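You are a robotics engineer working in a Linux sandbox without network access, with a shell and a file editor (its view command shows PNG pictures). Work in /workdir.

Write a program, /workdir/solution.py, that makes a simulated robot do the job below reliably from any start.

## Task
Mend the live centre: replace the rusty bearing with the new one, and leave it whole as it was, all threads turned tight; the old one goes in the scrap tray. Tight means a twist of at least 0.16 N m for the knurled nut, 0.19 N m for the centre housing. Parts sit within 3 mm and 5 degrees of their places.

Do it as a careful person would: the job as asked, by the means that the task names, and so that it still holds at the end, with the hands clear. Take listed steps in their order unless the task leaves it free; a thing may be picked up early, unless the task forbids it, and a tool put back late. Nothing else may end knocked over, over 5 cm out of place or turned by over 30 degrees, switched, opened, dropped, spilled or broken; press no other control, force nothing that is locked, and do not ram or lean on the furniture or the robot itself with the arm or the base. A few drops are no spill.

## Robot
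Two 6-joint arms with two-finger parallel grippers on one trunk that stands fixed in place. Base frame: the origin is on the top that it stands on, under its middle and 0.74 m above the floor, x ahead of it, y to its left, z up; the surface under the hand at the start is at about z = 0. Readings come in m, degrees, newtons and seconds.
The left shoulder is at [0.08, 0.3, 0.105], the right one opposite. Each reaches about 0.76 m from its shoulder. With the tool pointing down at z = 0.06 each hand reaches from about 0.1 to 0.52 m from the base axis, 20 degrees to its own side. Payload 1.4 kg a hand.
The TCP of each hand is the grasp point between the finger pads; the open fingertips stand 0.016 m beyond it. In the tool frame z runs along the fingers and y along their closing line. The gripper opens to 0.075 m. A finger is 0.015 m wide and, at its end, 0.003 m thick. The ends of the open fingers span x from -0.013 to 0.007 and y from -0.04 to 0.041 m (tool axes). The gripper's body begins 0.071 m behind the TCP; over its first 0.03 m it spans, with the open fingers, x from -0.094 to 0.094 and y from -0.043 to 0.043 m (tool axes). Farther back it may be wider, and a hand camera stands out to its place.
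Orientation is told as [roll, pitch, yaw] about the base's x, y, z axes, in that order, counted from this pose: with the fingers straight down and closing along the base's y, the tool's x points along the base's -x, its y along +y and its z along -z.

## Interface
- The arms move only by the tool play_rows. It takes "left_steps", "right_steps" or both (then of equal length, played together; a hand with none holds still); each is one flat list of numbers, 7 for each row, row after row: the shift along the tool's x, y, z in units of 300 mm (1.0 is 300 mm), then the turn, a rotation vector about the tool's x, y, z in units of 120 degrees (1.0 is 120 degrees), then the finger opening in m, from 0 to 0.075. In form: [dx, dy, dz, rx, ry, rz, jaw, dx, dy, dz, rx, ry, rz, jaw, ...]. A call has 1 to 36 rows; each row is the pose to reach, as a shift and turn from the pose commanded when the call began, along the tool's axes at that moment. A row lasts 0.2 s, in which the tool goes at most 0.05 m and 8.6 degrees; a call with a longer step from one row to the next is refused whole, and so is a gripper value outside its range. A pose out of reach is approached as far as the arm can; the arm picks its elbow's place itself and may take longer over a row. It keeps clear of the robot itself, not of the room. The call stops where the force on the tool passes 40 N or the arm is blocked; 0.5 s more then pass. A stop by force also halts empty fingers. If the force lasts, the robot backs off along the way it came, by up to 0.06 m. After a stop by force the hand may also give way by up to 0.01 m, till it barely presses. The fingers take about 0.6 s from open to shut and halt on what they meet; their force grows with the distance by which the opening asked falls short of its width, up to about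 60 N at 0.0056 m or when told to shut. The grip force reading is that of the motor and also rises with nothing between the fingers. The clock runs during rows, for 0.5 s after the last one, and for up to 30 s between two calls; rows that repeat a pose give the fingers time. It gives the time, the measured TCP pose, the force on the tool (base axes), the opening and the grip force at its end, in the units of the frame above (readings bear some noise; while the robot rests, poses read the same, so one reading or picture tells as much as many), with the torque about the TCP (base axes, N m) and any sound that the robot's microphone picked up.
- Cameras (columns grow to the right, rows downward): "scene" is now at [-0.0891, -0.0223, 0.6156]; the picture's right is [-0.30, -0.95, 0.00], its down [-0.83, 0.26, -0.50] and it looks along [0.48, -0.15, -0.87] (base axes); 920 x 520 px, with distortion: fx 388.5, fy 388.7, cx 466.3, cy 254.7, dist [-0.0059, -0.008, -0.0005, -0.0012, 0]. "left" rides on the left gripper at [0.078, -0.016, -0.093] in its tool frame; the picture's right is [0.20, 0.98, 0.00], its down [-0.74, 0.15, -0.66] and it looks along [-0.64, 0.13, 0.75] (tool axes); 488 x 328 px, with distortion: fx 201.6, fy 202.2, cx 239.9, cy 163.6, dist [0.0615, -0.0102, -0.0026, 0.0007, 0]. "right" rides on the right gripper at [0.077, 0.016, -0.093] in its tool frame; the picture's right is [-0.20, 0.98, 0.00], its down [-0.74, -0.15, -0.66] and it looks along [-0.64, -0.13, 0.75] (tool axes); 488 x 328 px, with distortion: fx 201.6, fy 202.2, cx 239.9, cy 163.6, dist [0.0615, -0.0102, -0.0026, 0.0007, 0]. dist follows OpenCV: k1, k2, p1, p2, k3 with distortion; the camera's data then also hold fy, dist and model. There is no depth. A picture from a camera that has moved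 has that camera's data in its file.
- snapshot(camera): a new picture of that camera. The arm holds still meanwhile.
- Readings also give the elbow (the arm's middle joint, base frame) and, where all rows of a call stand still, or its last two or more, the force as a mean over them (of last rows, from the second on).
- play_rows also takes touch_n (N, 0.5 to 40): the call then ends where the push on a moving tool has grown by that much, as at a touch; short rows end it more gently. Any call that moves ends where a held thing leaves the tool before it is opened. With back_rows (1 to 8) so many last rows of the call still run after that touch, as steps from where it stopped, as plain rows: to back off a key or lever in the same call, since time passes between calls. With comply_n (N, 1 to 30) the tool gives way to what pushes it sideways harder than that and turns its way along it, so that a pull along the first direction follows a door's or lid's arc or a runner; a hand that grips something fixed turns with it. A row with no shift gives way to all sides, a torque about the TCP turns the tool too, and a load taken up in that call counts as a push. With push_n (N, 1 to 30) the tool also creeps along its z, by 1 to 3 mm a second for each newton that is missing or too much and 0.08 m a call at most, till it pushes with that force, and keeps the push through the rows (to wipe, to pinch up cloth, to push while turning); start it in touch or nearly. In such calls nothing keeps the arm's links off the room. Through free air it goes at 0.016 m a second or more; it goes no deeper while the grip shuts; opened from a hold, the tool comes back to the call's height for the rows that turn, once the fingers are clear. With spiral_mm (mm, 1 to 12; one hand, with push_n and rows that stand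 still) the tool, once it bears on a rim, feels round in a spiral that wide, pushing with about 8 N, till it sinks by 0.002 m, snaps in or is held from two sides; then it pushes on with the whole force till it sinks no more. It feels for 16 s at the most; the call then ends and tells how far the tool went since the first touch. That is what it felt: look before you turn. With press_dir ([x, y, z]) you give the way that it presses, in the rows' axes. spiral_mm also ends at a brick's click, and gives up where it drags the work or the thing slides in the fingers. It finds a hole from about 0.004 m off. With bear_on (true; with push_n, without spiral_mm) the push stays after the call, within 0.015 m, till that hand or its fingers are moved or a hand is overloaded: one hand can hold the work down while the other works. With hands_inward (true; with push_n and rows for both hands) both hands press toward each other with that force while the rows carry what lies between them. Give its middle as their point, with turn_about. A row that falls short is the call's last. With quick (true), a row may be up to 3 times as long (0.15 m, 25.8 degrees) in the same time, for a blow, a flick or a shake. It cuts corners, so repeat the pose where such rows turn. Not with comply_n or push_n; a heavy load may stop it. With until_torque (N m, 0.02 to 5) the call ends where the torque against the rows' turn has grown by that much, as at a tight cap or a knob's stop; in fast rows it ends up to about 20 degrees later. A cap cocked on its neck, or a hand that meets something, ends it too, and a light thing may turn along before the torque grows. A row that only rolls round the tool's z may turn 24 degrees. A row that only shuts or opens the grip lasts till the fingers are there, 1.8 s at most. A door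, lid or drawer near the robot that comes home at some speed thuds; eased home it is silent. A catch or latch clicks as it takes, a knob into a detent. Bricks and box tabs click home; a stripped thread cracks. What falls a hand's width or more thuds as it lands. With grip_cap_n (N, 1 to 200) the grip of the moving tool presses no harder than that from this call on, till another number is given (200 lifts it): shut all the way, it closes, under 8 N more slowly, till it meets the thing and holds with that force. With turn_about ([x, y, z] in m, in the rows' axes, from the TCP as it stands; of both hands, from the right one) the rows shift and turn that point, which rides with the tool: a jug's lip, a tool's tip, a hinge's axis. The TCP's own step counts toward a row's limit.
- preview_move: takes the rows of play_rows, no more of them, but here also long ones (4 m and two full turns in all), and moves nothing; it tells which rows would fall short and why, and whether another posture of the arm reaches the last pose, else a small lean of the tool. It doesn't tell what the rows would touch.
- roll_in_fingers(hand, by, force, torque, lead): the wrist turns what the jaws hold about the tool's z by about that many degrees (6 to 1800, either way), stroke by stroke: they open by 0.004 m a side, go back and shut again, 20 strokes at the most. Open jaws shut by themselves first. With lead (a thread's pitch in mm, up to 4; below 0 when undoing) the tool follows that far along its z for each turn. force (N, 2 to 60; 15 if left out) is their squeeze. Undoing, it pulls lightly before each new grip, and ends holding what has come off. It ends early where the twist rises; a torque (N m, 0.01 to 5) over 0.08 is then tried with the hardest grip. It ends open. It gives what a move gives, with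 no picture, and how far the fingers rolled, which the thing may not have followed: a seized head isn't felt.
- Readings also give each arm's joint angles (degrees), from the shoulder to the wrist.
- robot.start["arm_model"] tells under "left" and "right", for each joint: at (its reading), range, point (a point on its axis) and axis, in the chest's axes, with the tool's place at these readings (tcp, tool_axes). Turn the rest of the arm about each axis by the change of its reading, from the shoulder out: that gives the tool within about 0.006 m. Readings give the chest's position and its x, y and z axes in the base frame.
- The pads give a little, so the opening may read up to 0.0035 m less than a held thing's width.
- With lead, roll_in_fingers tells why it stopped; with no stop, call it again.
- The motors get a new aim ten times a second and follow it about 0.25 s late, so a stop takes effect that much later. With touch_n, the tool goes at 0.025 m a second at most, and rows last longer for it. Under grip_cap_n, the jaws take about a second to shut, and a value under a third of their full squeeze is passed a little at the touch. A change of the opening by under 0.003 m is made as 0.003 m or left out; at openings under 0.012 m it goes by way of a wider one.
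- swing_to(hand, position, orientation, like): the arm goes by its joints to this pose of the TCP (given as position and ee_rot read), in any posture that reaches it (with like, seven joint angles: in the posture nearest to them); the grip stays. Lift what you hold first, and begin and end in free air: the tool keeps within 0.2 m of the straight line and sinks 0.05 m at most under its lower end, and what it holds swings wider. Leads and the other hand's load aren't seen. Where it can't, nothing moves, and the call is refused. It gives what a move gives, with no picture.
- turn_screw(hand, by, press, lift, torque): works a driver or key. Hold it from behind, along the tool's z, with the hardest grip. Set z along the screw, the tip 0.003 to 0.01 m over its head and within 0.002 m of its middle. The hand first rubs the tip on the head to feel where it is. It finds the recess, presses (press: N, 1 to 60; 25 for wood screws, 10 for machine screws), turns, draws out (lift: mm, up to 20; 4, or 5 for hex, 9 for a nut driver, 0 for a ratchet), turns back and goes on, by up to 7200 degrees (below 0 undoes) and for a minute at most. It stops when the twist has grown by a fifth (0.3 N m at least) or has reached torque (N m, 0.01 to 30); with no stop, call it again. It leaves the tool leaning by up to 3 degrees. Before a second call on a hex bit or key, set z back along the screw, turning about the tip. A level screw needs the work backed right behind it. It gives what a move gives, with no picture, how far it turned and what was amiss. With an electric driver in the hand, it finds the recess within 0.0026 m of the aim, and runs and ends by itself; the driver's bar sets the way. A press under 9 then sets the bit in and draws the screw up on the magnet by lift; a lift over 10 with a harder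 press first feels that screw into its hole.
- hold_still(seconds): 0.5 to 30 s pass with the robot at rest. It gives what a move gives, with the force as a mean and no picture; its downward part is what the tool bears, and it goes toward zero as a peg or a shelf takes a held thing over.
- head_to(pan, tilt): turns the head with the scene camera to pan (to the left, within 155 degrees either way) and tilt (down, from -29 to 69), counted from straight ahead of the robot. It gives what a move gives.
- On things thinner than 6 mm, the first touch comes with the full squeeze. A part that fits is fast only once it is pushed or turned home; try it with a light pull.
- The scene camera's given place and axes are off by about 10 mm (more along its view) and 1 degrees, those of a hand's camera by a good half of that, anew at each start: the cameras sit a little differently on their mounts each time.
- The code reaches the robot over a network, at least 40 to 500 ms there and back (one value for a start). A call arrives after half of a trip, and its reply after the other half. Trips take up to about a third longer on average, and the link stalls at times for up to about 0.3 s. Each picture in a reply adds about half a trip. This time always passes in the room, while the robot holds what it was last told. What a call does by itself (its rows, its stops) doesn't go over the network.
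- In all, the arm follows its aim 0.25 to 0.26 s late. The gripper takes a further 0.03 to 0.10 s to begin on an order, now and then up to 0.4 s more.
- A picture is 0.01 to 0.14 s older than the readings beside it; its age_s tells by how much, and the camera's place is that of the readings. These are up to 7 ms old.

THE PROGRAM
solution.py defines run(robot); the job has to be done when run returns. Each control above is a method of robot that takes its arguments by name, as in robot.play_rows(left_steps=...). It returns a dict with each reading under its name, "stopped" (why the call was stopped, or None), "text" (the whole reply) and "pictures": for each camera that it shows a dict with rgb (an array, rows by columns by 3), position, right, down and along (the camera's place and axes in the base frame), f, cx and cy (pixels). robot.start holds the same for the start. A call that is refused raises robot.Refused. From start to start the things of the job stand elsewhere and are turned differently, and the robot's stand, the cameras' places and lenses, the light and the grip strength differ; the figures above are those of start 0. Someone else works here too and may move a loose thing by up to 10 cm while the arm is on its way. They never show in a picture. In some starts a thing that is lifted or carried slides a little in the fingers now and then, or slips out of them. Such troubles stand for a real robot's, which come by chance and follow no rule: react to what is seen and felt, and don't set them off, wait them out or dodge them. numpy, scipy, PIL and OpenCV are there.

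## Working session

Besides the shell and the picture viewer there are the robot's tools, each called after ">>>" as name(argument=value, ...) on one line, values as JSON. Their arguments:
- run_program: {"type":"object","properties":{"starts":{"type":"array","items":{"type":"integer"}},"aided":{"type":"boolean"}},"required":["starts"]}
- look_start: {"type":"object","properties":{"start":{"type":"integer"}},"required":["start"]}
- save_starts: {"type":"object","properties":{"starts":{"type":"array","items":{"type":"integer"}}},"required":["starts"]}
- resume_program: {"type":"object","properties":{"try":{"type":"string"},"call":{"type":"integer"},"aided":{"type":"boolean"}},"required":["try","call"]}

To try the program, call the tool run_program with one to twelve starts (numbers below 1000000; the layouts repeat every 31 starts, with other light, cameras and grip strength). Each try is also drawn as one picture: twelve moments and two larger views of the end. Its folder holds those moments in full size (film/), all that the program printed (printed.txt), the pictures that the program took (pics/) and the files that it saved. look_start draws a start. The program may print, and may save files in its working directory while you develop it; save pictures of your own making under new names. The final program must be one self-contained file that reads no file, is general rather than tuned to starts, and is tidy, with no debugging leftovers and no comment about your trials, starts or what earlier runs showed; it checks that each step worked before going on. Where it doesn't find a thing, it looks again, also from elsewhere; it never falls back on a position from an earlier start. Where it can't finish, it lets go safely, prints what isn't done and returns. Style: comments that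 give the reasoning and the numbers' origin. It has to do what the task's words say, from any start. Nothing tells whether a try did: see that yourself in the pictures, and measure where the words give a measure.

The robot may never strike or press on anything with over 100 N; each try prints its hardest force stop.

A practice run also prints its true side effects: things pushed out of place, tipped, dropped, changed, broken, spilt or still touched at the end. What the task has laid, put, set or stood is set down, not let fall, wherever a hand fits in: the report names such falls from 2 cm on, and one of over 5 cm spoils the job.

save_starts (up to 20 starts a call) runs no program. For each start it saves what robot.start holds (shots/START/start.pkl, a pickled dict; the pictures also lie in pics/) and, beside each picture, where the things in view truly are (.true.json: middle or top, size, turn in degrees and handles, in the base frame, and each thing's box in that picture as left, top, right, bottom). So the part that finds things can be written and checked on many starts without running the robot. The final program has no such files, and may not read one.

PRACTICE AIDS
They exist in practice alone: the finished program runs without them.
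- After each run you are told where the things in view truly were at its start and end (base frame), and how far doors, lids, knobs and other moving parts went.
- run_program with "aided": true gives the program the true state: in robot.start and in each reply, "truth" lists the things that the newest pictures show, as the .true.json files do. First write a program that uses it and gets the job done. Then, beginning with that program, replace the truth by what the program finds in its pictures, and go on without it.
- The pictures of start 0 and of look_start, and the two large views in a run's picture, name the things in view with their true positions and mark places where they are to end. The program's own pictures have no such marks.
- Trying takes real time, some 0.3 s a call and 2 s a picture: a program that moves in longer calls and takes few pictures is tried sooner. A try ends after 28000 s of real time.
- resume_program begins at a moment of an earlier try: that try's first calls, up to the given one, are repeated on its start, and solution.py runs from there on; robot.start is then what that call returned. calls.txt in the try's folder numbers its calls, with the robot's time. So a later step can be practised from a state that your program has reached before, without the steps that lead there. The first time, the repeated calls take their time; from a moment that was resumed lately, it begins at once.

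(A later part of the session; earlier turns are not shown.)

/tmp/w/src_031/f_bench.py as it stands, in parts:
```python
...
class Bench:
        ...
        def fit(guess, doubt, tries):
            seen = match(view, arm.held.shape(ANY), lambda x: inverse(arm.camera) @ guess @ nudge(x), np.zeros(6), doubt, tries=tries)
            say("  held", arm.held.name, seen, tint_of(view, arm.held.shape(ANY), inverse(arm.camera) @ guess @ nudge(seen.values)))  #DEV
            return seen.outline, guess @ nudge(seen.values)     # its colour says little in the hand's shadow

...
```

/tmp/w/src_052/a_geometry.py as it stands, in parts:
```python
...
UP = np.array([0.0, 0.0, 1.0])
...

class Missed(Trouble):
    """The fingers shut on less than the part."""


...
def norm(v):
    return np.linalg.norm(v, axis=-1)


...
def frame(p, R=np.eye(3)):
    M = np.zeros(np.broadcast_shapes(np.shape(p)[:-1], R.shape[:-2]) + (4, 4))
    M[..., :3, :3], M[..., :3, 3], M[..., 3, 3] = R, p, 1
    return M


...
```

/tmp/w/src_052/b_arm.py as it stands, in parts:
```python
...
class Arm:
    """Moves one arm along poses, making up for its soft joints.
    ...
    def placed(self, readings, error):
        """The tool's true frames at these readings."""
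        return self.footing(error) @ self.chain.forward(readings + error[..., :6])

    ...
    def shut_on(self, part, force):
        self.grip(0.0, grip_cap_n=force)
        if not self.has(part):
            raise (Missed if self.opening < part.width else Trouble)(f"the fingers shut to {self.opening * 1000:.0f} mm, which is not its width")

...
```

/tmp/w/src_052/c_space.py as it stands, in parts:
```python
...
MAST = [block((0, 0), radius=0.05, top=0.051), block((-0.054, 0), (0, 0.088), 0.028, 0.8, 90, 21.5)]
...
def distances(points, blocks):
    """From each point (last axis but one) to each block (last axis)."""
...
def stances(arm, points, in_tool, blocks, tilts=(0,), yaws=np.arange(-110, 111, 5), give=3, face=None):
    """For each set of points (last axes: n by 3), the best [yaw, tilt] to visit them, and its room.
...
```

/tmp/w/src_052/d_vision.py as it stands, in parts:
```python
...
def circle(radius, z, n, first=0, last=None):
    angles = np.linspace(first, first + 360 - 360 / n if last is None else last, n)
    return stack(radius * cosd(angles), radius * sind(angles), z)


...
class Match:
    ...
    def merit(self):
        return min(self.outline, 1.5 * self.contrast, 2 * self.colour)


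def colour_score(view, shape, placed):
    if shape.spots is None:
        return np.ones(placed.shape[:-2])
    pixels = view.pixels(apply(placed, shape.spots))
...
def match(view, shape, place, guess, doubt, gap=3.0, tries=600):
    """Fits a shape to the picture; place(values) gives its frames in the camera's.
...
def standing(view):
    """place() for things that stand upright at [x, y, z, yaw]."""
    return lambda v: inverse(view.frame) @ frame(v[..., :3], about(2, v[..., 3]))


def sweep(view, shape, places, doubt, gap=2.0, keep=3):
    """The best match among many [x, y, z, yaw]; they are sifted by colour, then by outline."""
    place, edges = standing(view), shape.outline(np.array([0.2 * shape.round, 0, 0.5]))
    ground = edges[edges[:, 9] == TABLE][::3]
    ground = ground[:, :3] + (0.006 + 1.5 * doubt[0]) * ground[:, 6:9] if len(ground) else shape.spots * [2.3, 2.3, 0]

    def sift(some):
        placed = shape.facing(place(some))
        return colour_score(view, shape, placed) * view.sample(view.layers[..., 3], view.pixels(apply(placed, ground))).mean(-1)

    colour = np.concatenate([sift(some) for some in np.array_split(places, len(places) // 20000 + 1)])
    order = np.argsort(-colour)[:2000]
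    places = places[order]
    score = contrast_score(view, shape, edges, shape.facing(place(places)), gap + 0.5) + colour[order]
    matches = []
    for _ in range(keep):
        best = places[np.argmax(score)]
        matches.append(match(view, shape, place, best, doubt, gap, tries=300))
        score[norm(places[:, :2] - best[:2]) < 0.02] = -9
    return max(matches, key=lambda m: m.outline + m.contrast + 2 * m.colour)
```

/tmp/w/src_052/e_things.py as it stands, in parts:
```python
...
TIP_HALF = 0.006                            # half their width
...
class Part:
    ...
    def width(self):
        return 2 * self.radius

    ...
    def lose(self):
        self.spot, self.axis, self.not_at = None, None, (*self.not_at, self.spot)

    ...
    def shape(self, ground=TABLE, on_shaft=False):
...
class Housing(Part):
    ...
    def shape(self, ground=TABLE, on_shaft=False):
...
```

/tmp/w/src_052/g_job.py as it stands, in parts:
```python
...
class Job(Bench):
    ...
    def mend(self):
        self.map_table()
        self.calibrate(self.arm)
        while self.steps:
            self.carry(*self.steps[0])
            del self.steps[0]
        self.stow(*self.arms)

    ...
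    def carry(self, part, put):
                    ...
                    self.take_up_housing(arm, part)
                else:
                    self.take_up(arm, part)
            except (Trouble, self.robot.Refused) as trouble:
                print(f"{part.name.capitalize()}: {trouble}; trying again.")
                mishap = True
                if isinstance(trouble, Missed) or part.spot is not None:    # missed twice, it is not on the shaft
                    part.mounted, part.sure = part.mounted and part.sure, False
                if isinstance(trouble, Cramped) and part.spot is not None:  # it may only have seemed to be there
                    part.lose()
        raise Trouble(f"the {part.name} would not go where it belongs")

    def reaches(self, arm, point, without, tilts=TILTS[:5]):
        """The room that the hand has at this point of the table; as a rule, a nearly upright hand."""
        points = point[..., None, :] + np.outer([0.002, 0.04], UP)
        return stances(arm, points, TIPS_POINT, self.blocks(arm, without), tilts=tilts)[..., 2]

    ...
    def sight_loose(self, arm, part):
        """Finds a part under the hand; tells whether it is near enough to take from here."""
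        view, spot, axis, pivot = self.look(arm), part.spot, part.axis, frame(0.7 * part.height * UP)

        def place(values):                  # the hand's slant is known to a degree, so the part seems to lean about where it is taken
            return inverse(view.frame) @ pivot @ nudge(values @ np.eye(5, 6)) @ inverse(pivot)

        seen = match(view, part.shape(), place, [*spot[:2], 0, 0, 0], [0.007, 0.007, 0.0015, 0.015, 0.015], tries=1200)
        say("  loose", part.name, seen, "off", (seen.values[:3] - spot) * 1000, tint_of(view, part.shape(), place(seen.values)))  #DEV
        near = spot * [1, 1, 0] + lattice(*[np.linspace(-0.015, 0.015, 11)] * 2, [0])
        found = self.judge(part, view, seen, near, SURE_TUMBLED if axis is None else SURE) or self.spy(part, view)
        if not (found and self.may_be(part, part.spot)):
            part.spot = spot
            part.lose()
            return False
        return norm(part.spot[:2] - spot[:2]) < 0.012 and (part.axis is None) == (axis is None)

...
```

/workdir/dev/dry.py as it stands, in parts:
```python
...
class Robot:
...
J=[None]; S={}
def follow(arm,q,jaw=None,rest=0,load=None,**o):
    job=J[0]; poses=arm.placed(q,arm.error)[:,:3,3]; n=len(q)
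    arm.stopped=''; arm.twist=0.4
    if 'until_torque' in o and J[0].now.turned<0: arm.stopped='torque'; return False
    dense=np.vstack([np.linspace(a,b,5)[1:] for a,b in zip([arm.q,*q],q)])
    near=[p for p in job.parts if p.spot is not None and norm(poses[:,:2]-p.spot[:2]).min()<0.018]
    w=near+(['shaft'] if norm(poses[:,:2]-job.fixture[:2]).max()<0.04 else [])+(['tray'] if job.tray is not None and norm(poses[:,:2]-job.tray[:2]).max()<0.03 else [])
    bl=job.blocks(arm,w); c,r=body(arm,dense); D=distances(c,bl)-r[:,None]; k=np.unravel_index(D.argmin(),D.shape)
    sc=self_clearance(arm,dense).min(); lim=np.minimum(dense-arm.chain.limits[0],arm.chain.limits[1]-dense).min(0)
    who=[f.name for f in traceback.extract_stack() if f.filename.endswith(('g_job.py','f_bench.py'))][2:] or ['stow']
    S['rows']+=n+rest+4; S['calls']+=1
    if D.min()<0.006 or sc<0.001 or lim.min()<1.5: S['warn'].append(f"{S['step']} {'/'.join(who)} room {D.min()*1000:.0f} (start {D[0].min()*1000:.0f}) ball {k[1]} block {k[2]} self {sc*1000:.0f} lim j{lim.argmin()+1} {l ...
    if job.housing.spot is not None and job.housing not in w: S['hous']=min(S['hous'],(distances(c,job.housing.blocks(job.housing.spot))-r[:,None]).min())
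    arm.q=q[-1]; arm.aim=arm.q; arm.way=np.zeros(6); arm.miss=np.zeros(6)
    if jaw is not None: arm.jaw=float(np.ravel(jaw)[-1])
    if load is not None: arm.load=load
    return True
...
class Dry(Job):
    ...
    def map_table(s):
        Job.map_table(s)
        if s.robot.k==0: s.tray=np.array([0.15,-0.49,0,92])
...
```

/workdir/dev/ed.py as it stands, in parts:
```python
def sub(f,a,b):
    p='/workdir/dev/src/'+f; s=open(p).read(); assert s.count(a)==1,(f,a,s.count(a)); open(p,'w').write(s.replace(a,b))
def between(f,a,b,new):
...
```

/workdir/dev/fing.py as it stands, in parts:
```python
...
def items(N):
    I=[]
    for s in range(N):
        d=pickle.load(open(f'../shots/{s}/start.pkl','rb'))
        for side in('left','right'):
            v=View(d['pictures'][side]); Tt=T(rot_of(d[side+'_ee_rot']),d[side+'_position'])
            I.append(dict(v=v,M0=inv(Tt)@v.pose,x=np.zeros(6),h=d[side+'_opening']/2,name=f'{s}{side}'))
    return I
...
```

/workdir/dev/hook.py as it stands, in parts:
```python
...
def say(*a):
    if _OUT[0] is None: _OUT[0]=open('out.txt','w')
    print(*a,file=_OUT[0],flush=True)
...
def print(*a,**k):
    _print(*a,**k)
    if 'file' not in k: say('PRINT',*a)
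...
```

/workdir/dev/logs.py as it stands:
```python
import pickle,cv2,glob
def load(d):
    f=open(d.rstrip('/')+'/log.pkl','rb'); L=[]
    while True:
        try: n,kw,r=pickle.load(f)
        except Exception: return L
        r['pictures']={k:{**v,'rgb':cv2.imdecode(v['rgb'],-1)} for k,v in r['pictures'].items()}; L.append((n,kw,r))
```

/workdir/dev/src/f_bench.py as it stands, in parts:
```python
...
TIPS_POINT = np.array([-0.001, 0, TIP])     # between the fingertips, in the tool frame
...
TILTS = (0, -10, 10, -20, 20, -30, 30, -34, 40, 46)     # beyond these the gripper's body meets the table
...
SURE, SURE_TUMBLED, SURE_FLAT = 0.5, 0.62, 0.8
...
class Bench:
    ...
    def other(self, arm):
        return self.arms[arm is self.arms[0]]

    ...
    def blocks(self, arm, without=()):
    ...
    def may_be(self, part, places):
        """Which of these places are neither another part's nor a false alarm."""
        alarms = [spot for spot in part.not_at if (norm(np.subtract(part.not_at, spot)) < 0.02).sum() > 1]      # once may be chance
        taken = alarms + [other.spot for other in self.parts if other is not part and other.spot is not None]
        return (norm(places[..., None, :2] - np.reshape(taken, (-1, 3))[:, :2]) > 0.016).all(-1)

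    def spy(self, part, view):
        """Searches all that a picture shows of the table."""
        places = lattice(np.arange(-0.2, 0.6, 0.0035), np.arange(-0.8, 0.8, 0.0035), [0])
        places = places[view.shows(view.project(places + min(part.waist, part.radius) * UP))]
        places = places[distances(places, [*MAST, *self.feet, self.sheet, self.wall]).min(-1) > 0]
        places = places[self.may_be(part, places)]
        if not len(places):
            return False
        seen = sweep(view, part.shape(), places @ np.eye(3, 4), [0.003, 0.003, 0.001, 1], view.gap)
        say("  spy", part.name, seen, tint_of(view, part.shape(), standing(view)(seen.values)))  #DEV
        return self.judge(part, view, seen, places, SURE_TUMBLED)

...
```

```bash
cd /workdir; python3 - <<'E'
import sys; sys.path.insert(0,'/workdir/dev')
from ed import *
sub('a_geometry.py','''class Missed(Trouble):
    """The fingers shut on less than the part."""
''','''class Misfit(Trouble):
    """The fingers shut on something that has not the part's width."""


class Missed(Misfit):
    """The fingers shut on less than the part."""
''')
sub('b_arm.py','else Trouble)(f"the fingers shut','else Misfit)(f"the fingers shut')
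sub('d_vision.py','''        return min(self.outline, 1.5 * self.contrast, 2 * self.colour)
''','''        return min(self.outline, 1.5 * self.contrast, 2 * self.colour)

    @property
    def total(self):                        # ranks matches, where the merit only passes or fails them
        return self.outline + self.contrast + 2 * self.colour
''')
sub('d_vision.py','key=lambda m: m.outline + m.contrast + 2 * m.colour)','key=lambda m: m.total)')
sub('f_bench.py','''    def spy(self, part, view):
''','''    def is_other(self, part, view):
        """From afar the grey rings pass for one another.  From 0.2 m, one that was moved fits best as itself."""
        if part.sure or part is self.housing or norm(part.spot - view.frame[:3, 3]) > 0.2:
            return False
        fits = {ring: match(view, ring.shape(), standing(view), [*part.spot[:2], 0, 0], [0.003, 0.003, 0.001, 1], view.gap)
                for ring in self.parts if ring.spot is not None and ring is not self.housing}
        best = max(fits, key=lambda ring: fits[ring].total)
        say("  which", *(f"{ring.name} {fit.total:.2f}/{fit.merit:.2f}" for ring, fit in fits.items()))  #DEV
        return best is not part and fits[best].merit > SURE_TUMBLED

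    def spy(self, part, view):
''')
sub('g_job.py','''        if not (found and self.may_be(part, part.spot)):''','''        if not (found and self.may_be(part, part.spot)) or self.is_other(part, view):''')
sub('g_job.py','''                if isinstance(trouble, Cramped) and part.spot is not None:  # it may only have seemed to be there
                    part.lose()
''','''                if part.spot is not None and isinstance(trouble, Cramped if part is self.housing else (Cramped, Misfit)):
                    part.lose()             # it may only have seemed to be there
''')
E
python3 dev/build.py dev
```

```text
2229 lines
```

>>> run_program(starts=[148,81,154,155,156,157,158,159,160,161,162,163], aided=true)

```text
start 148: the program ran to its end; ended at 947 s after 438 calls; force stops 0; side effects: none; picture: runs/055_start148/film.png
truly, at the start (base frame, m): new bearing middle [0.238, 0.222, 0.006], turned 104.0 degrees; centre housing middle [0.19, -0.11, 0.124], turned -90.0 degrees; scrap tray middle [0.2, -0.44, 0.013], turned -88.0 degrees; leaflet middle [0.389, -0.031, 0.133], turned -91.0 degrees
truly, at the end (base frame, m): new bearing middle [0.19, -0.11, 0.058], turned -97.0 degrees; brass sleeve middle [0.19, -0.11, 0.07], turned -83.0 degrees; thrust race middle [0.19, -0.11, 0.083], turned -91.0 degrees; knurled nut middle [0.19, -0.11, 0.121], turned -58.0 degrees; centre housing middle [0.19, -0.11, 0.124], turned 131.0 degrees; rusty bearing middle [0.199, -0.437, 0.01], turned 168.0 degrees; scrap top [0.2, -0.44, 0.004], turned -88.0 degrees; leaflet middle [0.389, -0.031, 0.133], turned -91.0 degrees
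The knurled nut is tight: it stood a twist of 0.74 N m.
The centre housing is tight: it stood a twist of 0.59 N m.
The live centre is mended.

start 81: the program ran to its end; ended at 784 s after 463 calls; force stops 0; side effects: none; picture: runs/055_start81/film.png
truly, at the start (base frame, m): new bearing middle [0.01, -0.108, 0.006], turned 46.0 degrees; centre housing middle [0.212, -0.156, 0.124], turned -45.0 degrees; scrap top [0.453, -0.382, 0.004], turned -43.0 degrees; scrap tray middle [0.453, -0.382, 0.013], turned -43.0 degrees; leaflet middle [0.306, 0.046, 0.133], turned -43.0 degrees
truly, at the end (base frame, m): centre housing middle [0.212, -0.156, 0.124], turned 173.0 degrees; rusty bearing middle [0.451, -0.378, 0.01], turned -162.0 degrees; scrap top [0.456, -0.381, 0.004], turned -43.0 degrees; leaflet middle [0.306, 0.046, 0.133], turned -43.0 degrees
The new bearing did not go on; trying again.
The knurled nut is tight: it stood a twist of 0.47 N m.
The centre housing is tight: it stood a twist of 0.28 N m.
The live centre is mended.

start 154: the program ran to its end; ended at 783 s after 453 calls; force stops 0; side effects: none; picture: runs/055_start154/film.png
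truly, at the start (base frame, m): new bearing middle [0.066, -0.137, 0.006], turned 152.0 degrees; centre housing middle [0.141, -0.085, 0.124], turned -45.0 degrees; scrap top [0.382, -0.311, 0.004], turned -43.0 degrees; scrap tray middle [0.382, -0.311, 0.013], turned -43.0 degrees; leaflet middle [0.254, 0.074, 0.133], turned -31.0 degrees
truly, at the end (base frame, m): centre housing middle [0.141, -0.085, 0.124], turned -169.0 degrees; rusty bearing middle [0.379, -0.311, 0.01], turned -116.0 degrees; scrap top [0.382, -0.311, 0.004], turned -43.0 degrees; leaflet middle [0.254, 0.074, 0.133], turned -31.0 degrees; scrap tray middle [0.382, -0.311, 0.013], turned -43.0 degrees
The knurled nut is tight: it stood a twist of 0.43 N m.
The centre housing is tight: it stood a twist of 0.36 N m.
The live centre is mended.

start 155: the program ran to its end; ended at 864 s after 494 calls; force stops 0; side effects: none; picture: runs/055_start155/film.png
truly, at the start (base frame, m): new bearing middle [0.106, 0.034, 0.006], turned -109.0 degrees; centre housing middle [0.14, -0.16, 0.124], turned -90.0 degrees; scrap top [0.15, -0.49, 0.004], turned -88.0 degrees; scrap tray middle [0.15, -0.49, 0.013], turned -88.0 degrees; leaflet middle [0.352, -0.253, 0.133], turned -82.0 degrees
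truly, at the end (base frame, m): centre housing middle [0.14, -0.16, 0.124], turned 161.0 degrees; rusty bearing middle [0.151, -0.488, 0.01], turned 157.0 degrees; scrap top [0.15, -0.49, 0.004], turned -88.0 degrees; leaflet middle [0.352, -0.253, 0.133], turned -82.0 degrees
The knurled nut is tight: it stood a twist of 0.74 N m.
The centre housing is tight: it stood a twist of 0.48 N m.
The live centre is mended.

start 156: the program ran to its end; ended at 755 s after 459 calls; force stops 0; side effects: none; picture: runs/055_start156/film.png
truly, at the start (base frame, m): new bearing middle [0.225, 0.278, 0.006], turned 112.0 degrees; centre housing middle [0.19, 0.19, 0.124], turned -90.0 degrees; scrap top [0.2, -0.14, 0.004], turned -88.0 degrees; leaflet middle [0.468, 0.167, 0.133], turned -84.0 degrees; scrap tray middle [0.2, -0.14, 0.013], turned -88.0 degrees
truly, at the end (base frame, m): centre housing middle [0.19, 0.19, 0.124], turned 119.0 degrees; rusty bearing middle [0.198, -0.143, 0.01], turned -32.0 degrees; scrap top [0.2, -0.14, 0.004], turned -88.0 degrees; leaflet middle [0.468, 0.167, 0.133], turned -84.0 degrees; scrap tray middle [0.2, -0.14, 0.013], turned -88.0 degrees
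The knurled nut is tight: it stood a twist of 0.52 N m.
The centre housing is tight: it stood a twist of 0.54 N m.
The live centre is mended.

start 157: the program ran to its end; ended at 772 s after 462 calls; force stops 0; side effects: none; picture: runs/055_start157/film.png
truly, at the start (base frame, m): new bearing middle [0.187, 0.076, 0.006], turned 82.0 degrees; centre housing middle [0.19, -0.11, 0.124], turned -90.0 degrees; scrap top [0.2, -0.44, 0.004], turned -88.0 degrees; scrap tray middle [0.2, -0.44, 0.013], turned -88.0 degrees; leaflet middle [0.391, -0.203, 0.133], turned -94.0 degrees
truly, at the end (base frame, m): centre housing middle [0.19, -0.11, 0.124], turned 137.0 degrees; rusty bearing middle [0.198, -0.438, 0.01], turned 170.0 degrees; scrap top [0.2, -0.44, 0.004], turned -88.0 degrees; leaflet middle [0.391, -0.203, 0.133], turned -94.0 degrees
Centre housing: the centre housing slipped out; trying again.
Centre housing: the centre housing slipped out; trying again.
The knurled nut is tight: it stood a twist of 0.63 N m.
The centre housing is tight: it stood a twist of 0.55 N m.
The live centre is mended.

start 158: the program ran to its end; ended at 778 s after 469 calls; force stops 0; side effects: none; picture: runs/055_start158/film.png
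truly, at the start (base frame, m): new bearing middle [0.205, 0.2, 0.006], turned 61.0 degrees; centre housing middle [0.19, 0.09, 0.124], turned -90.0 degrees; scrap top [0.2, -0.24, 0.004], turned -88.0 degrees; scrap tray middle [0.2, -0.24, 0.013], turned -88.0 degrees; leaflet middle [0.479, -0.049, 0.133], turned -99.0 degrees
truly, at the end (base frame, m): centre housing middle [0.19, 0.09, 0.124], turned 127.0 degrees; rusty bearing middle [0.193, -0.241, 0.01], turned -142.0 degrees; scrap top [0.2, -0.24, 0.004], turned -88.0 degrees; scrap tray middle [0.2, -0.24, 0.013], turned -88.0 degrees; leaflet middle [0.479, -0.049, 0.133], turned -99.0 degrees
Thrust race: the thrust race slipped out; trying again.
Looking for the thrust race.
Knurled nut: the knurled nut slipped out; trying again.
Looking for the knurled nut.
The knurled nut is tight: it stood a twist of 0.84 N m.
The centre housing is tight: it stood a twist of 0.54 N m.
The live centre is mended.

start 159: the program ran to its end; ended at 852 s after 466 calls; force stops 0; side effects: none; picture: runs/055_start159/film.png
truly, at the start (base frame, m): new bearing middle [0.029, -0.181, 0.006], turned 107.0 degrees; centre housing middle [0.212, -0.156, 0.124], turned -45.0 degrees; scrap top [0.453, -0.382, 0.004], turned -43.0 degrees; scrap tray middle [0.453, -0.382, 0.013], turned -43.0 degrees; leaflet middle [0.449, -0.003, 0.133], turned -39.0 degrees
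truly, at the end (base frame, m): centre housing middle [0.212, -0.156, 0.124], turned 161.0 degrees; rusty bearing middle [0.453, -0.378, 0.01], turned 176.0 degrees; scrap top [0.453, -0.382, 0.004], turned -43.0 degrees; leaflet middle [0.449, -0.003, 0.133], turned -39.0 degrees
New bearing: the arm would meet the robot's own body; trying again.
The knurled nut did not go on; trying again.
Knurled nut: the fingers lost it in turning; trying again.
The knurled nut is tight: it stood a twist of 0.44 N m.
The centre housing is tight: it stood a twist of 0.68 N m.
The live centre is mended.

start 160: the program ran to its end; ended at 827 s after 500 calls; force stops 1, the hardest at 40 N; side effects: none; picture: runs/055_start160/film.png
truly, at the start (base frame, m): new bearing middle [0.175, 0.037, 0.006], turned 51.0 degrees; centre housing middle [0.19, -0.21, 0.124], turned -90.0 degrees; leaflet middle [0.442, -0.198, 0.133], turned -87.0 degrees; scrap tray middle [0.2, -0.54, 0.013], turned -88.0 degrees
truly, at the end (base frame, m): centre housing middle [0.19, -0.21, 0.124], turned 166.0 degrees; rusty bearing middle [0.202, -0.544, 0.01], turned -168.0 degrees; scrap top [0.2, -0.54, 0.004], turned -88.0 degrees; leaflet middle [0.442, -0.198, 0.133], turned -87.0 degrees
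Red bearing: the red bearing slipped out; trying again.
Looking for the red bearing.
Thrust race: the thrust race slipped out; trying again.
The knurled nut is tight: it stood a twist of 0.54 N m.
The centre housing is tight: it stood a twist of 0.39 N m.
The live centre is mended.

start 161: the program ran to its end; ended at 500 s after 239 calls; force stops 0; side effects: none; picture: runs/055_start161/film.png
truly, at the start (base frame, m): new bearing middle [0.019, -0.16, 0.006], turned -3.0 degrees; centre housing middle [0.212, -0.156, 0.124], turned -45.0 degrees; scrap top [0.453, -0.382, 0.004], turned -43.0 degrees; scrap tray middle [0.453, -0.382, 0.013], turned -43.0 degrees; leaflet middle [0.378, -0.011, 0.133], turned -34.0 degrees
truly, at the end (base frame, m): new bearing middle [0.019, -0.16, 0.006], turned -3.0 degrees; brass sleeve middle [0.213, -0.155, 0.07], turned -45.0 degrees; thrust race middle [0.212, -0.155, 0.083], turned -44.0 degrees; red bearing middle [0.212, -0.155, 0.102], turned -44.0 degrees; green seal middle [0.212, -0.155, 0.11], turned -44.0 degrees; knurled nut middle [0.01, -0.236, 0.006], turned -98.0 degrees; centre housing middle [0.058, 0.104, 0.078], turned -152.0 degrees; rusty bearing middle [0.213, -0.155, 0.058], turned -45.0 degrees; scrap top [0.453, -0.382, 0.004], turned -43.0 degrees; leaflet middle [0.378, -0.011, 0.133], turned -34.0 degrees
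Knurled nut: the knurled nut slipped out; trying again.
Looking for the knurled nut.
Knurled nut: the hand has no room to get at it; trying again.
Looking for the knurled nut.
Knurled nut: the hand has no room to get at it; trying again.
Looking for the knurled nut.
Looking for the knurled nut.
Knurled nut: the hand has no room to get at it; trying again.
Looking for the knurled nut.
Knurled nut: the hand has no room to get at it; trying again.
Looking for the knurled nut.
Knurled nut: the hand has no room to get at it; trying again.
Looking for the knurled nut.
Knurled nut: the knurled nut is not to be found; trying again.
Knurled nut: the fingers shut to 12 mm, which is not its width; trying again.
Looking for the knurled nut.
Knurled nut: the hand has no room to get at it; trying again.
Looking for the knurled nut.
Knurled nut: the hand has no room to get at it; trying again.
Looking for the knurled nut.
Looking for the knurled nut.
Looking for the knurled nut.
Looking for the knurled nut.
Looking for the knurled nut.
Stopped: the knurled nut would not go where it belongs. Not done: park the knurled nut, park the green seal, park the red bearing, park the distance ring, park the thrust race, park the brass spacer, scrap the rusty bearing, mount the new bearing, mount the brass spacer, mount the thrust race, mount the distance ring, mount the red bearing, mount the green seal, mount the knurled nut, mount the centre housing

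start 162: the program ran to its end; ended at 716 s after 435 calls; force stops 0; side effects: none; picture: runs/055_start162/film.png
truly, at the start (base frame, m): new bearing middle [0.144, -0.199, 0.006], turned 69.0 degrees; centre housing middle [0.212, -0.156, 0.124], turned -45.0 degrees; scrap top [0.453, -0.382, 0.004], turned -43.0 degrees; scrap tray middle [0.453, -0.382, 0.013], turned -43.0 degrees; leaflet middle [0.332, 0.076, 0.133], turned -28.0 degrees
truly, at the end (base frame, m): centre housing middle [0.212, -0.156, 0.124], turned -173.0 degrees; rusty bearing middle [0.455, -0.383, 0.01], turned -100.0 degrees; scrap top [0.453, -0.382, 0.004], turned -43.0 degrees; leaflet middle [0.332, 0.076, 0.133], turned -28.0 degrees
The knurled nut is tight: it stood a twist of 0.39 N m.
The centre housing is tight: it stood a twist of 0.56 N m.
The live centre is mended.

start 163: the program ran to its end; ended at 911 s after 490 calls; force stops 0; side effects: none; picture: runs/055_start163/film.png
truly, at the start (base frame, m): new bearing middle [0.136, 0.23, 0.006], turned 113.0 degrees; centre housing middle [0.19, 0.09, 0.124], turned -90.0 degrees; scrap top [0.2, -0.24, 0.004], turned -88.0 degrees; leaflet middle [0.456, 0.195, 0.133], turned -76.0 degrees; scrap tray middle [0.2, -0.24, 0.013], turned -88.0 degrees
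truly, at the end (base frame, m): centre housing middle [0.19, 0.09, 0.124], turned 133.0 degrees; rusty bearing middle [0.194, -0.241, 0.01], turned 177.0 degrees; scrap top [0.2, -0.24, 0.004], turned -88.0 degrees; leaflet middle [0.456, 0.195, 0.133], turned -76.0 degrees; scrap tray middle [0.2, -0.24, 0.013], turned -88.0 degrees
The new bearing did not go on; trying again.
The new bearing did not go on; trying again.
The new bearing did not go on; trying again.
The knurled nut did not go on; trying again.
The knurled nut is tight: it stood a twist of 0.66 N m.
The centre housing is tight: it stood a twist of 0.41 N m.
The live centre is mended.
```

```bash
cd /workdir; n=$(grep -n "slipped out" runs/055_start161/out.txt | head -1 | cut -d: -f1); sed -n "$((n-9)),$((n+32))p" runs/055_start161/out.txt | cut -c1-210; python3 /tmp/w/slips.py 55; tail -12 runs/055_start148/out.txt | cut -c1-200
```

```text
        T knurled nut [0.214, -0.155, 0.138] tilt 2 z [0.131, 0.144]
  stroke turned 6.33 by 250 
  pulled [1.67 0.47 8.13]
    #84 t=209.1 play_ r n=1 p=[206.3, -152.2, 153.1] e=[-1.8, -1.6, 167.2] F=[0.0, -2.4, -2.4] Tz=0.07 o=0.0282 g=30.7 
        T knurled nut [0.213, -0.154, 0.144] tilt 1 z [0.137, 0.15]
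=== knurled nut: park
  stance yaw_rel 0 tilt 0 room 31
    #85 t=212.3 play_ r n=15 p=[161.1, -98.0, 184.6] e=[-4.1, -4.0, 118.3] F=[0.0, -2.3, -2.4] Tz=0.02 o=0.0118 g=0.2 ['heard: thud', 'stopped in row 7 (right hand): the held thing left the tool; the commanded 
        T knurled nut [0.01, -0.236, 0.006] tilt 0 z [0.0, 0.012]
PRINT Knurled nut: the knurled nut slipped out; trying again.
=== knurled nut: park
    #86 t=213.3 swing r n=0 p=[161.1, -98.0, 184.9] e=[-4.1, -4.2, 118.1] F=[-0.3, 0.1, -0.5] Tz=-0.03 o=0.0 g=0.0 
    #87 t=215.0 play_ r n=3 p=[161.4, -99.1, 184.6] e=[-1.6, -5.4, 118.5] F=[-2.0, -0.8, -2.7] Tz=-0.02 o=0.024 g=0.0 
    #88 t=216.3 head_ r n=0 p=[161.5, -99.0, 184.7] e=[-1.6, -5.5, 118.5] F=[-2.0, -1.2, -3.1] Tz=-0.07 o=0.024 g=0.1 
    #89 snapshot scene
  feet [0.98: o0.98 c0.88 t1.00] [0.0025, 0.0071, 0.0044, -0.0145, 0.0013, -0.0134]
  watch [0.84: o0.84 c0.62 t0.73] [0.0584, 0.1043, -0.0008, 0.0]
PRINT Looking for the knurled nut.
    #90 snapshot right
  spy knurled nut [0.27: o0.27 c0.41 t0.99] [0.1997, -0.0993, -0.0002, -0.0] tint [-0.72 -0.35 -0.08]
  rummage knurled nut [0.59: o0.59 c0.79 t0.99] [0.2148, -0.1049, -0.0021, -0.9197, 0.9045] lean 74
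    #91 t=221.2 play_ r n=10 p=[267.0, -242.6, 412.3] e=[3.8, -66.2, 12.3] F=[0.0, -1.1, -1.5] Tz=0.08 o=0.024 g=0.0 
    #92 t=222.8 head_ r n=0 p=[266.9, -242.5, 412.6] e=[4.3, -66.3, 11.8] F=[-0.1, -1.4, -0.9] Tz=0.06 o=0.024 g=0.0 
    #93 snapshot scene
  feet [1.00: o1.00 c0.88 t1.00] [0.0028, 0.0071, 0.0043, -0.0143, 0.001, -0.0127]
  spy knurled nut [1.00: o1.00 c0.78 t0.97] [0.01, -0.2356, -0.0001, -0.0] tint [-0.68 -0.32 -0.08]
=== knurled nut: park
  stance yaw_rel 0 tilt -34 room -9
  hook yaw_rel -25 tilt -22 room -5
PRINT Knurled nut: the hand has no room to get at it; trying again.
=== knurled nut: park
    #94 t=225.7 head_ r n=0 p=[266.8, -242.5, 413.0] e=[4.3, -66.4, 11.8] F=[1.0, -1.8, -1.0] Tz=0.06 o=0.024 g=0.1 
    #95 snapshot scene
  feet [0.98: o0.98 c0.88 t1.00] [0.0025, 0.0071, 0.0044, -0.0146, 0.0013, -0.0133]
  watch [0.82: o0.82 c0.62 t0.74] [0.0585, 0.1043, -0.0008, -0.0]
PRINT Looking for the knurled nut.
    #96 t=228.0 head_ r n=0 p=[267.0, -242.3, 413.4] e=[4.3, -66.5, 11.8] F=[0.1, -1.5, -0.5] Tz=0.05 o=0.024 g=0.1 
    #97 snapshot scene
  feet [0.98: o0.98 c0.88 t1.00] [0.0029, 0.0075, 0.0042, -0.0136, 0.0007, -0.0126]
  spy knurled nut [0.97: o0.97 c0.78 t0.97] [0.0101, -0.2356, -0.0001, 0.0] tint [-0.7  -0.33 -0.07]
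=== knurled nut: park
  stance yaw_rel 0 tilt -34 room -10
055_start157   centre housing: park       row  4/7  g   59 z 0.246 pitch  -40 dist 0.021 fwd -0.018 side +0.011 z 0.129 tilt 0
055_start157   centre housing: park       row  5/7  g   59 z 0.258 pitch  -41 dist 0.019 fwd -0.016 side +0.011 z 0.129 tilt 0
055_start158   thrust race: mount         row  3/3  g   34 z 0.047 pitch   -1 dist 0.003 fwd +0.002 side +0.001 z 0.035 tilt 0
055_start158   knurled nut: mount         row  3/3  g   33 z 0.049 pitch   -1 dist 0.012 fwd -0.003 side +0.012 z 0.006 tilt 0
055_start160   red bearing: park          row 11/11 g   30 z 0.077 pitch   -1 dist 0.020 fwd -0.018 side -0.008 z 0.005 tilt 0
055_start160   thrust race: park          row  5/5  g   30 z 0.155 pitch   -1 dist 0.002 fwd -0.001 side -0.002 z 0.083 tilt 0
055_start161   knurled nut: park          row  7/15 g   31 z 0.185 pitch   -4 dist 0.205 fwd -0.050 side +0.198 z 0.006 tilt 0
    #433 t=938.1 play_ r n=7 p=[182.7, -99.0, 159.0] e=[1.1, -3.1, 65.0] F=[-1.4, -2.0, -0.5] Tz=0.59 o=0.0229 g=54.4 
  stroke turned 0.30 by -10 
    #434 t=939.9 play_ r n=3 p=[181.3, -97.9, 158.2] e=[0.9, -2.8, 65.3] F=[-1.0, -2.1, -1.5] Tz=0.08 o=0.05 g=0.1 
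  swing [ 150. -120.  125.    0.]
    #435 t=941.4 play_ r n=2 p=[183.4, -99.2, 159.3] e=[1.3, -2.8, 53.8] F=[-0.6, 0.6, -1.4] Tz=0.07 o=0.05 g=0.0 
    #436 snapshot right
  fixture [1.00: o1.00 c1.00 t0.86]  [ 0.05  0.44 -0.09  3.12  0.73 -1.51 14.38 -0.16 -1.53 -0.09 -0.67] shift [-0.19 -0.24 -0.19 -0.22 -0.12]
    #437 t=944.2 play_ r n=5 p=[184.7, -101.2, 239.4] e=[1.8, -17.6, 53.4] F=[-0.1, -0.4, -1.9] Tz=-0.04 o=0.05 g=0.0 
PRINT The centre housing is tight: it stood a twist of 0.59 N m.
    #438 t=947.1 play_ r n=8 p=[261.0, -240.0, 422.9] e=[4.3, -68.3, 12.0] F=[-0.1, 1.5, -2.0] Tz=0.0 o=0.0399 g=0.0 
PRINT The live centre is mended.
END sim 947.1 calls 438 real 1320 cpu 35
```

View /workdir/runs/055_start161/film.png

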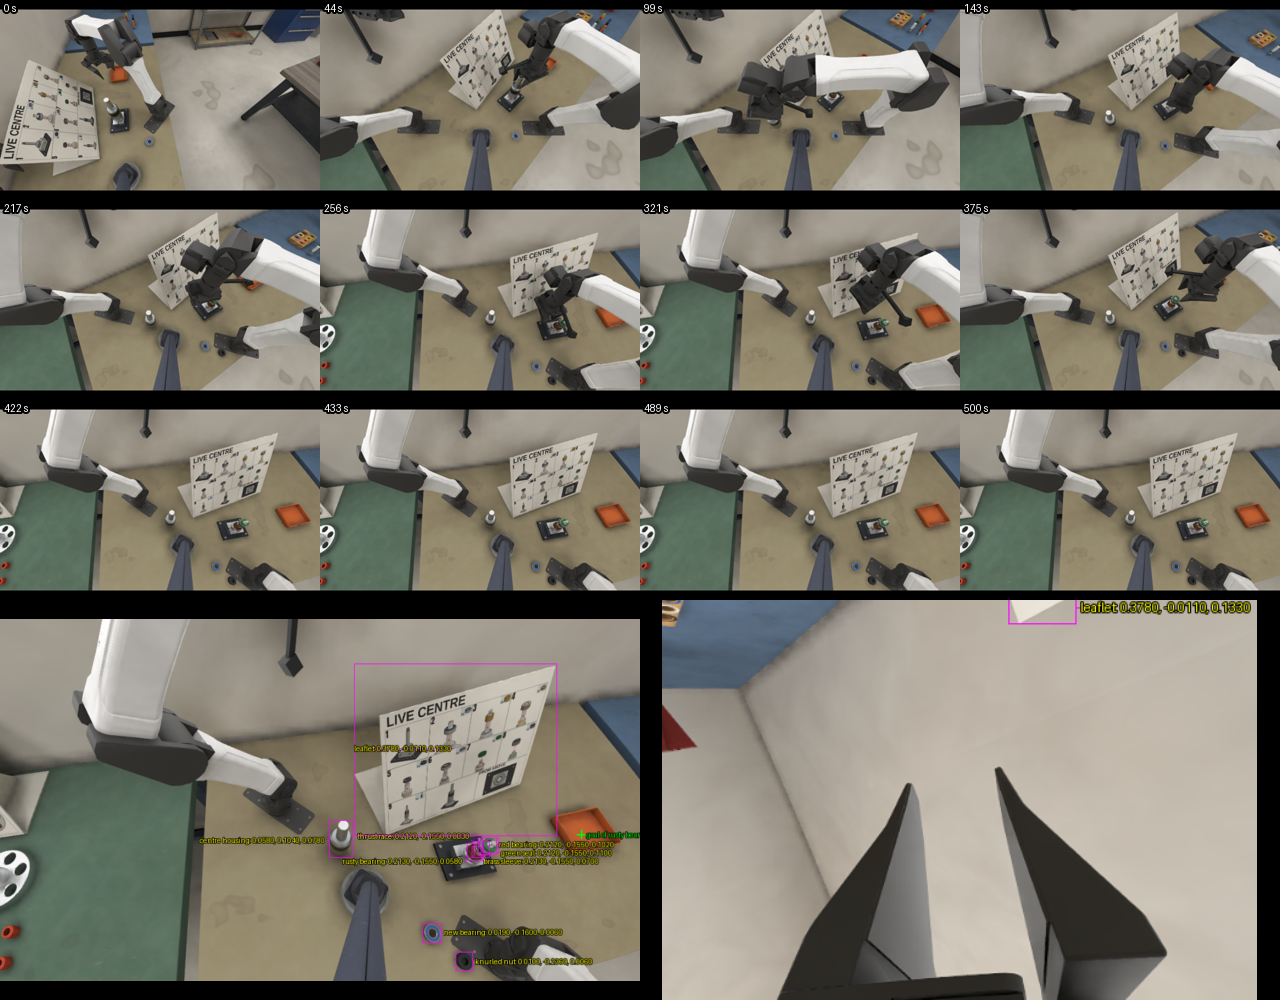

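View /workdir/runs/055_start148/film.png

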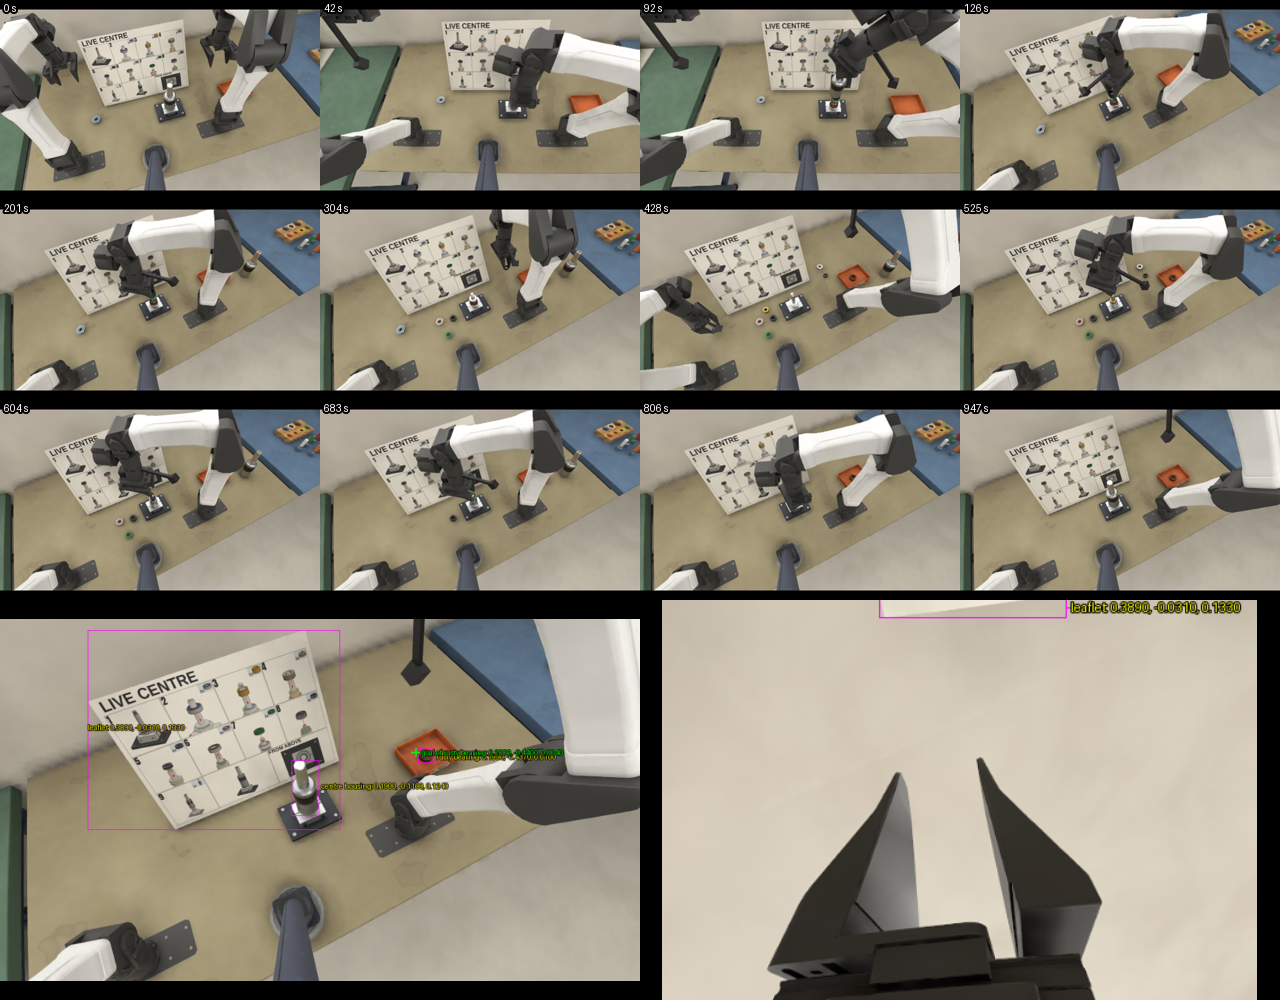

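```bash
cd /workdir; cat > /tmp/w/rmap.py <<'E'
import sys; sys.path.insert(0,'/workdir/dev')
from dry import *
import dry
k=int(sys.argv[1]); S.update(rows=0,calls=0,looks=0,warn=[],step='',swing={},hous=9,spots=[])
job=J[0]=Dry(Robot(k)); job.map_table(); part=job.nut; part.mounted=False; job.new.spot=None; job.housing.mounted=False
def hook(arm):
    shifts=circle(0.04,0,12); arm.span=0.0
    ways = part.spot + shifts[:, None] * np.array([[0.2], [0.5], [1]]) + 0.001 * UP
    room = distances(ways, job.blocks(arm, [part])).min(-1)
    shift = shifts[np.argmax(room[:, -1] + 2 * room.min(1) + job.reaches(arm, part.spot + shifts, [part]).clip(max=0.015))]
    bore=(part.height-0.003)*UP
    hooks = [TIPS_POINT + [side * TIP_HALF, 0, 0] + np.outer([0, 0, 1], [0.004, 0, 0.032]) for side in (-1, 1)]
    return max(stances(arm, part.spot + bore + np.outer([0, 1, 0], shift), h, job.blocks(arm, [part]), side*np.array([30,22,38]), face=UP)[2] for side,h in zip((-1,1),hooks))
def take(arm):
    arm.span=part.gape
    return stances(arm, part.spot + np.outer([0.002, 0.03], UP), TIPS_POINT, job.blocks(arm, [part]), TILTS, face=UP)[2]
def access(arm):
    arm.span=part.gape
    u,a=(job.reaches(arm, part.spot, [part, "plate"], t) - 0.006 * (arm is not job.arm) for t in (TILTS[:5], TILTS)); return max(min(u, 0.008), min(a, 0.004))
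ys=np.arange(0.1,-0.52,-0.02)
print('layout',k,job.fixture.round(3)); print('      '+''.join(f'{abs(int(round(y*100)))//10}' for y in ys))
for x in np.arange(0.45,-0.14,-0.02):
    row=''
    for y in ys:
        part.spot=np.array([x,y,0]); 
        if distances(part.spot+0.001*UP,[*MAST,job.clamp,job.sheet,job.wall]).min()<0.012: row+=' '; continue
        if distances(part.spot+0.001*UP,job.feet).min()<0.001: row+='F'; continue
        a=max((job.arm,job.helper),key=access); b=job.other(a)
        row+='.' if take(a)>=0.005 else 'h' if hook(a)>=0 else 'o' if take(b)>=0.005 else 'H' if hook(b)>=0 else '#'
    print(f'{x:5.2f} '+row,flush=True)
E
export OMP_NUM_THREADS=1 OPENBLAS_NUM_THREADS=1; (timeout 570 python3 /tmp/w/rmap.py 6 > /tmp/w/m6.txt 2>&1 & timeout 570 python3 /tmp/w/rmap.py 24 > /tmp/w/m24.txt 2>&1; wait); paste /tmp/w/m6.txt /tmp/w/m24.txt
```

```text
layout 6 [ 0.212 -0.156 -0.    44.862]	layout 24 [ 0.19  -0.11   0.     0.083]
      1000000000111112222233333444445	      1000000000111112222233333444445
 0.45 ...#           ......#h...h#...	 0.45                   .............
 0.43 ..##          .......#h...#h...	 0.43                   h............
 0.41 ..#           .......h#hhhh....	 0.41                   h............
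 0.39 .#           .........h.hh.....	 0.39                   h............
 0.37 ##          ............h......	 0.37                   h............
 0.35 #           ...................	 0.35                   .............
 0.33            ....................	 0.33                   .............
 0.31           .....................	 0.31                   .............
 0.29           .....................	 0.29                   .............
 0.27          ...hhh................	 0.27 ..........hhh..................
 0.25         ...h   h...............	 0.25 ..........hhh............#####.
 0.23         ..h     h..............	 0.23 ........hhhhhh..........#hhhhh#
 0.21        ...h     h..............	 0.21 .......hh    hh.........#h..hh#
 0.19       ...hh    hh..............	 0.19 .......hh    hh.........#h...h#
 0.17 ..    ....hh  hhh..............	 0.17 .......hh    hh.........#hh.hh#
 0.15 ...  ......hhhhh...............	 0.15 ........hhhhhhh......hhh######.
 0.13 ...................hhhhh.......	 0.13 .............h.h...hhhhhhhh....
 0.11 ...............hhhh#####h......	 0.11 ..................h######h.....
 0.09 ...............FFFFFFFFFFF.....	 0.09 ...............FFFFFFFFFFF.....
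 0.07 ....   ........FFFFFFFFFFF.....	 0.07 ....   h.......FFFFFFFFFFF.....
 0.05 ....   ........FFFFFFFFFFF.....	 0.05 ....   ........FFFFFFFFFFF.....
 0.03 ..h     ......hFFFFFFFFFFF.....	 0.03 ..h     .h....hFFFFFFFFFFF.....
 0.01 ..       .......h#####h#.......	 0.01 ..       .......h#####h#.......
-0.01 ..       ........hhhhhhh.......	-0.01 ..       ........hhhhhhh.......
-0.03 ...     h......................	-0.03 ...     h......................
-0.05 ...     h......................	-0.05 ...     h......................
-0.07 ...     .......................	-0.07 ...     .......................
-0.09 ...     .......................	-0.09 ...     .......................
-0.11 ...H    .......................	-0.11 ...H    .......................
-0.13 ...H    .......................	-0.13 ...H    .......................
```

```bash
cd /workdir; cat > /tmp/w/expo.py <<'E'
import sys; sys.path.insert(0,'/workdir/dev')
from dry import *
import dry,collections
E=collections.defaultdict(lambda:np.zeros(3)); f0=dry.follow
def follow(arm,q,**o):
    job=J[0]
    if arm.held and arm.held is not job.housing:
        P=(arm.placed(np.array(q),arm.error)@arm.grasp)[:,:3,3]; off=norm(P[:,:2]-job.fixture[:2])>0.008
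        key=S['step'].split(':'); key=('nut' if 'nut' in key[0] else 'new' if 'new' in key[0] else 'ring')+' '+key[1]
        E[key]+=[0.2*(off&(P[:,2]>0.09)).sum(),0.2*(off*np.maximum(P[:,2]-0.06,0)/0.08).sum(),0.2*off.sum()]
    return f0(arm,q,**o)
Arm.steer=follow
ks=[int(a) for a in sys.argv[1:]]
for k in ks:
    S.update(rows=0,calls=0,looks=0,warn=[],step='',swing={},hous=9,spots=[]); job=J[0]=Dry(Robot(k)); g_job.print=lambda *a:None
    try: job.mend(); res='ok'
    except Exception as e: res=f"FAIL {S['step']} {e}"
    print(k,res,len(S['warn']),[w for w in S['warn'] if 'travel' in w][:3])
for key,v in E.items(): print(f'{key:12s} high s {v[0]/len(ks):.2f}  weighted {v[1]/len(ks):.2f}  all {v[2]/len(ks):.2f}')
print('sum',(sum(E.values())/len(ks)).round(2))
E
export OMP_NUM_THREADS=1 OPENBLAS_NUM_THREADS=1; (timeout 570 python3 /tmp/w/expo.py 1 6 13 24 > /tmp/w/x1.txt 2>&1 & timeout 570 python3 /tmp/w/expo.py 8 19 22 11 > /tmp/w/x2.txt 2>&1; wait); cat /tmp/w/x1.txt /tmp/w/x2.txt
```

```text
1 ok 0 []
6 ok 0 []
13 ok 0 []
24 ok 0 []
nut park     high s 1.90  weighted 2.34  all 3.90
ring park    high s 7.40  weighted 8.72  all 16.95
ring scrap   high s 3.00  weighted 3.49  all 4.85
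new mount    high s 1.80  weighted 2.09  all 4.10
ring mount   high s 8.40  weighted 9.61  all 13.50
nut mount    high s 1.40  weighted 1.57  all 2.40
sum [23.9  27.82 45.7 ]
8 ok 0 []
19 ok 1 [' survey/stow/travel room -4 (start -4) ball 16 block 7 self 59 lim j4 2.5']
22 ok 0 []
11 ok 0 []
nut park     high s 2.20  weighted 2.97  all 4.20
ring park    high s 7.45  weighted 8.71  all 16.90
ring scrap   high s 2.85  weighted 3.30  all 5.65
new mount    high s 2.35  weighted 2.92  all 3.45
ring mount   high s 8.65  weighted 9.83  all 13.75
nut mount    high s 1.40  weighted 1.54  all 2.40
sum [24.9  29.28 46.35]
```

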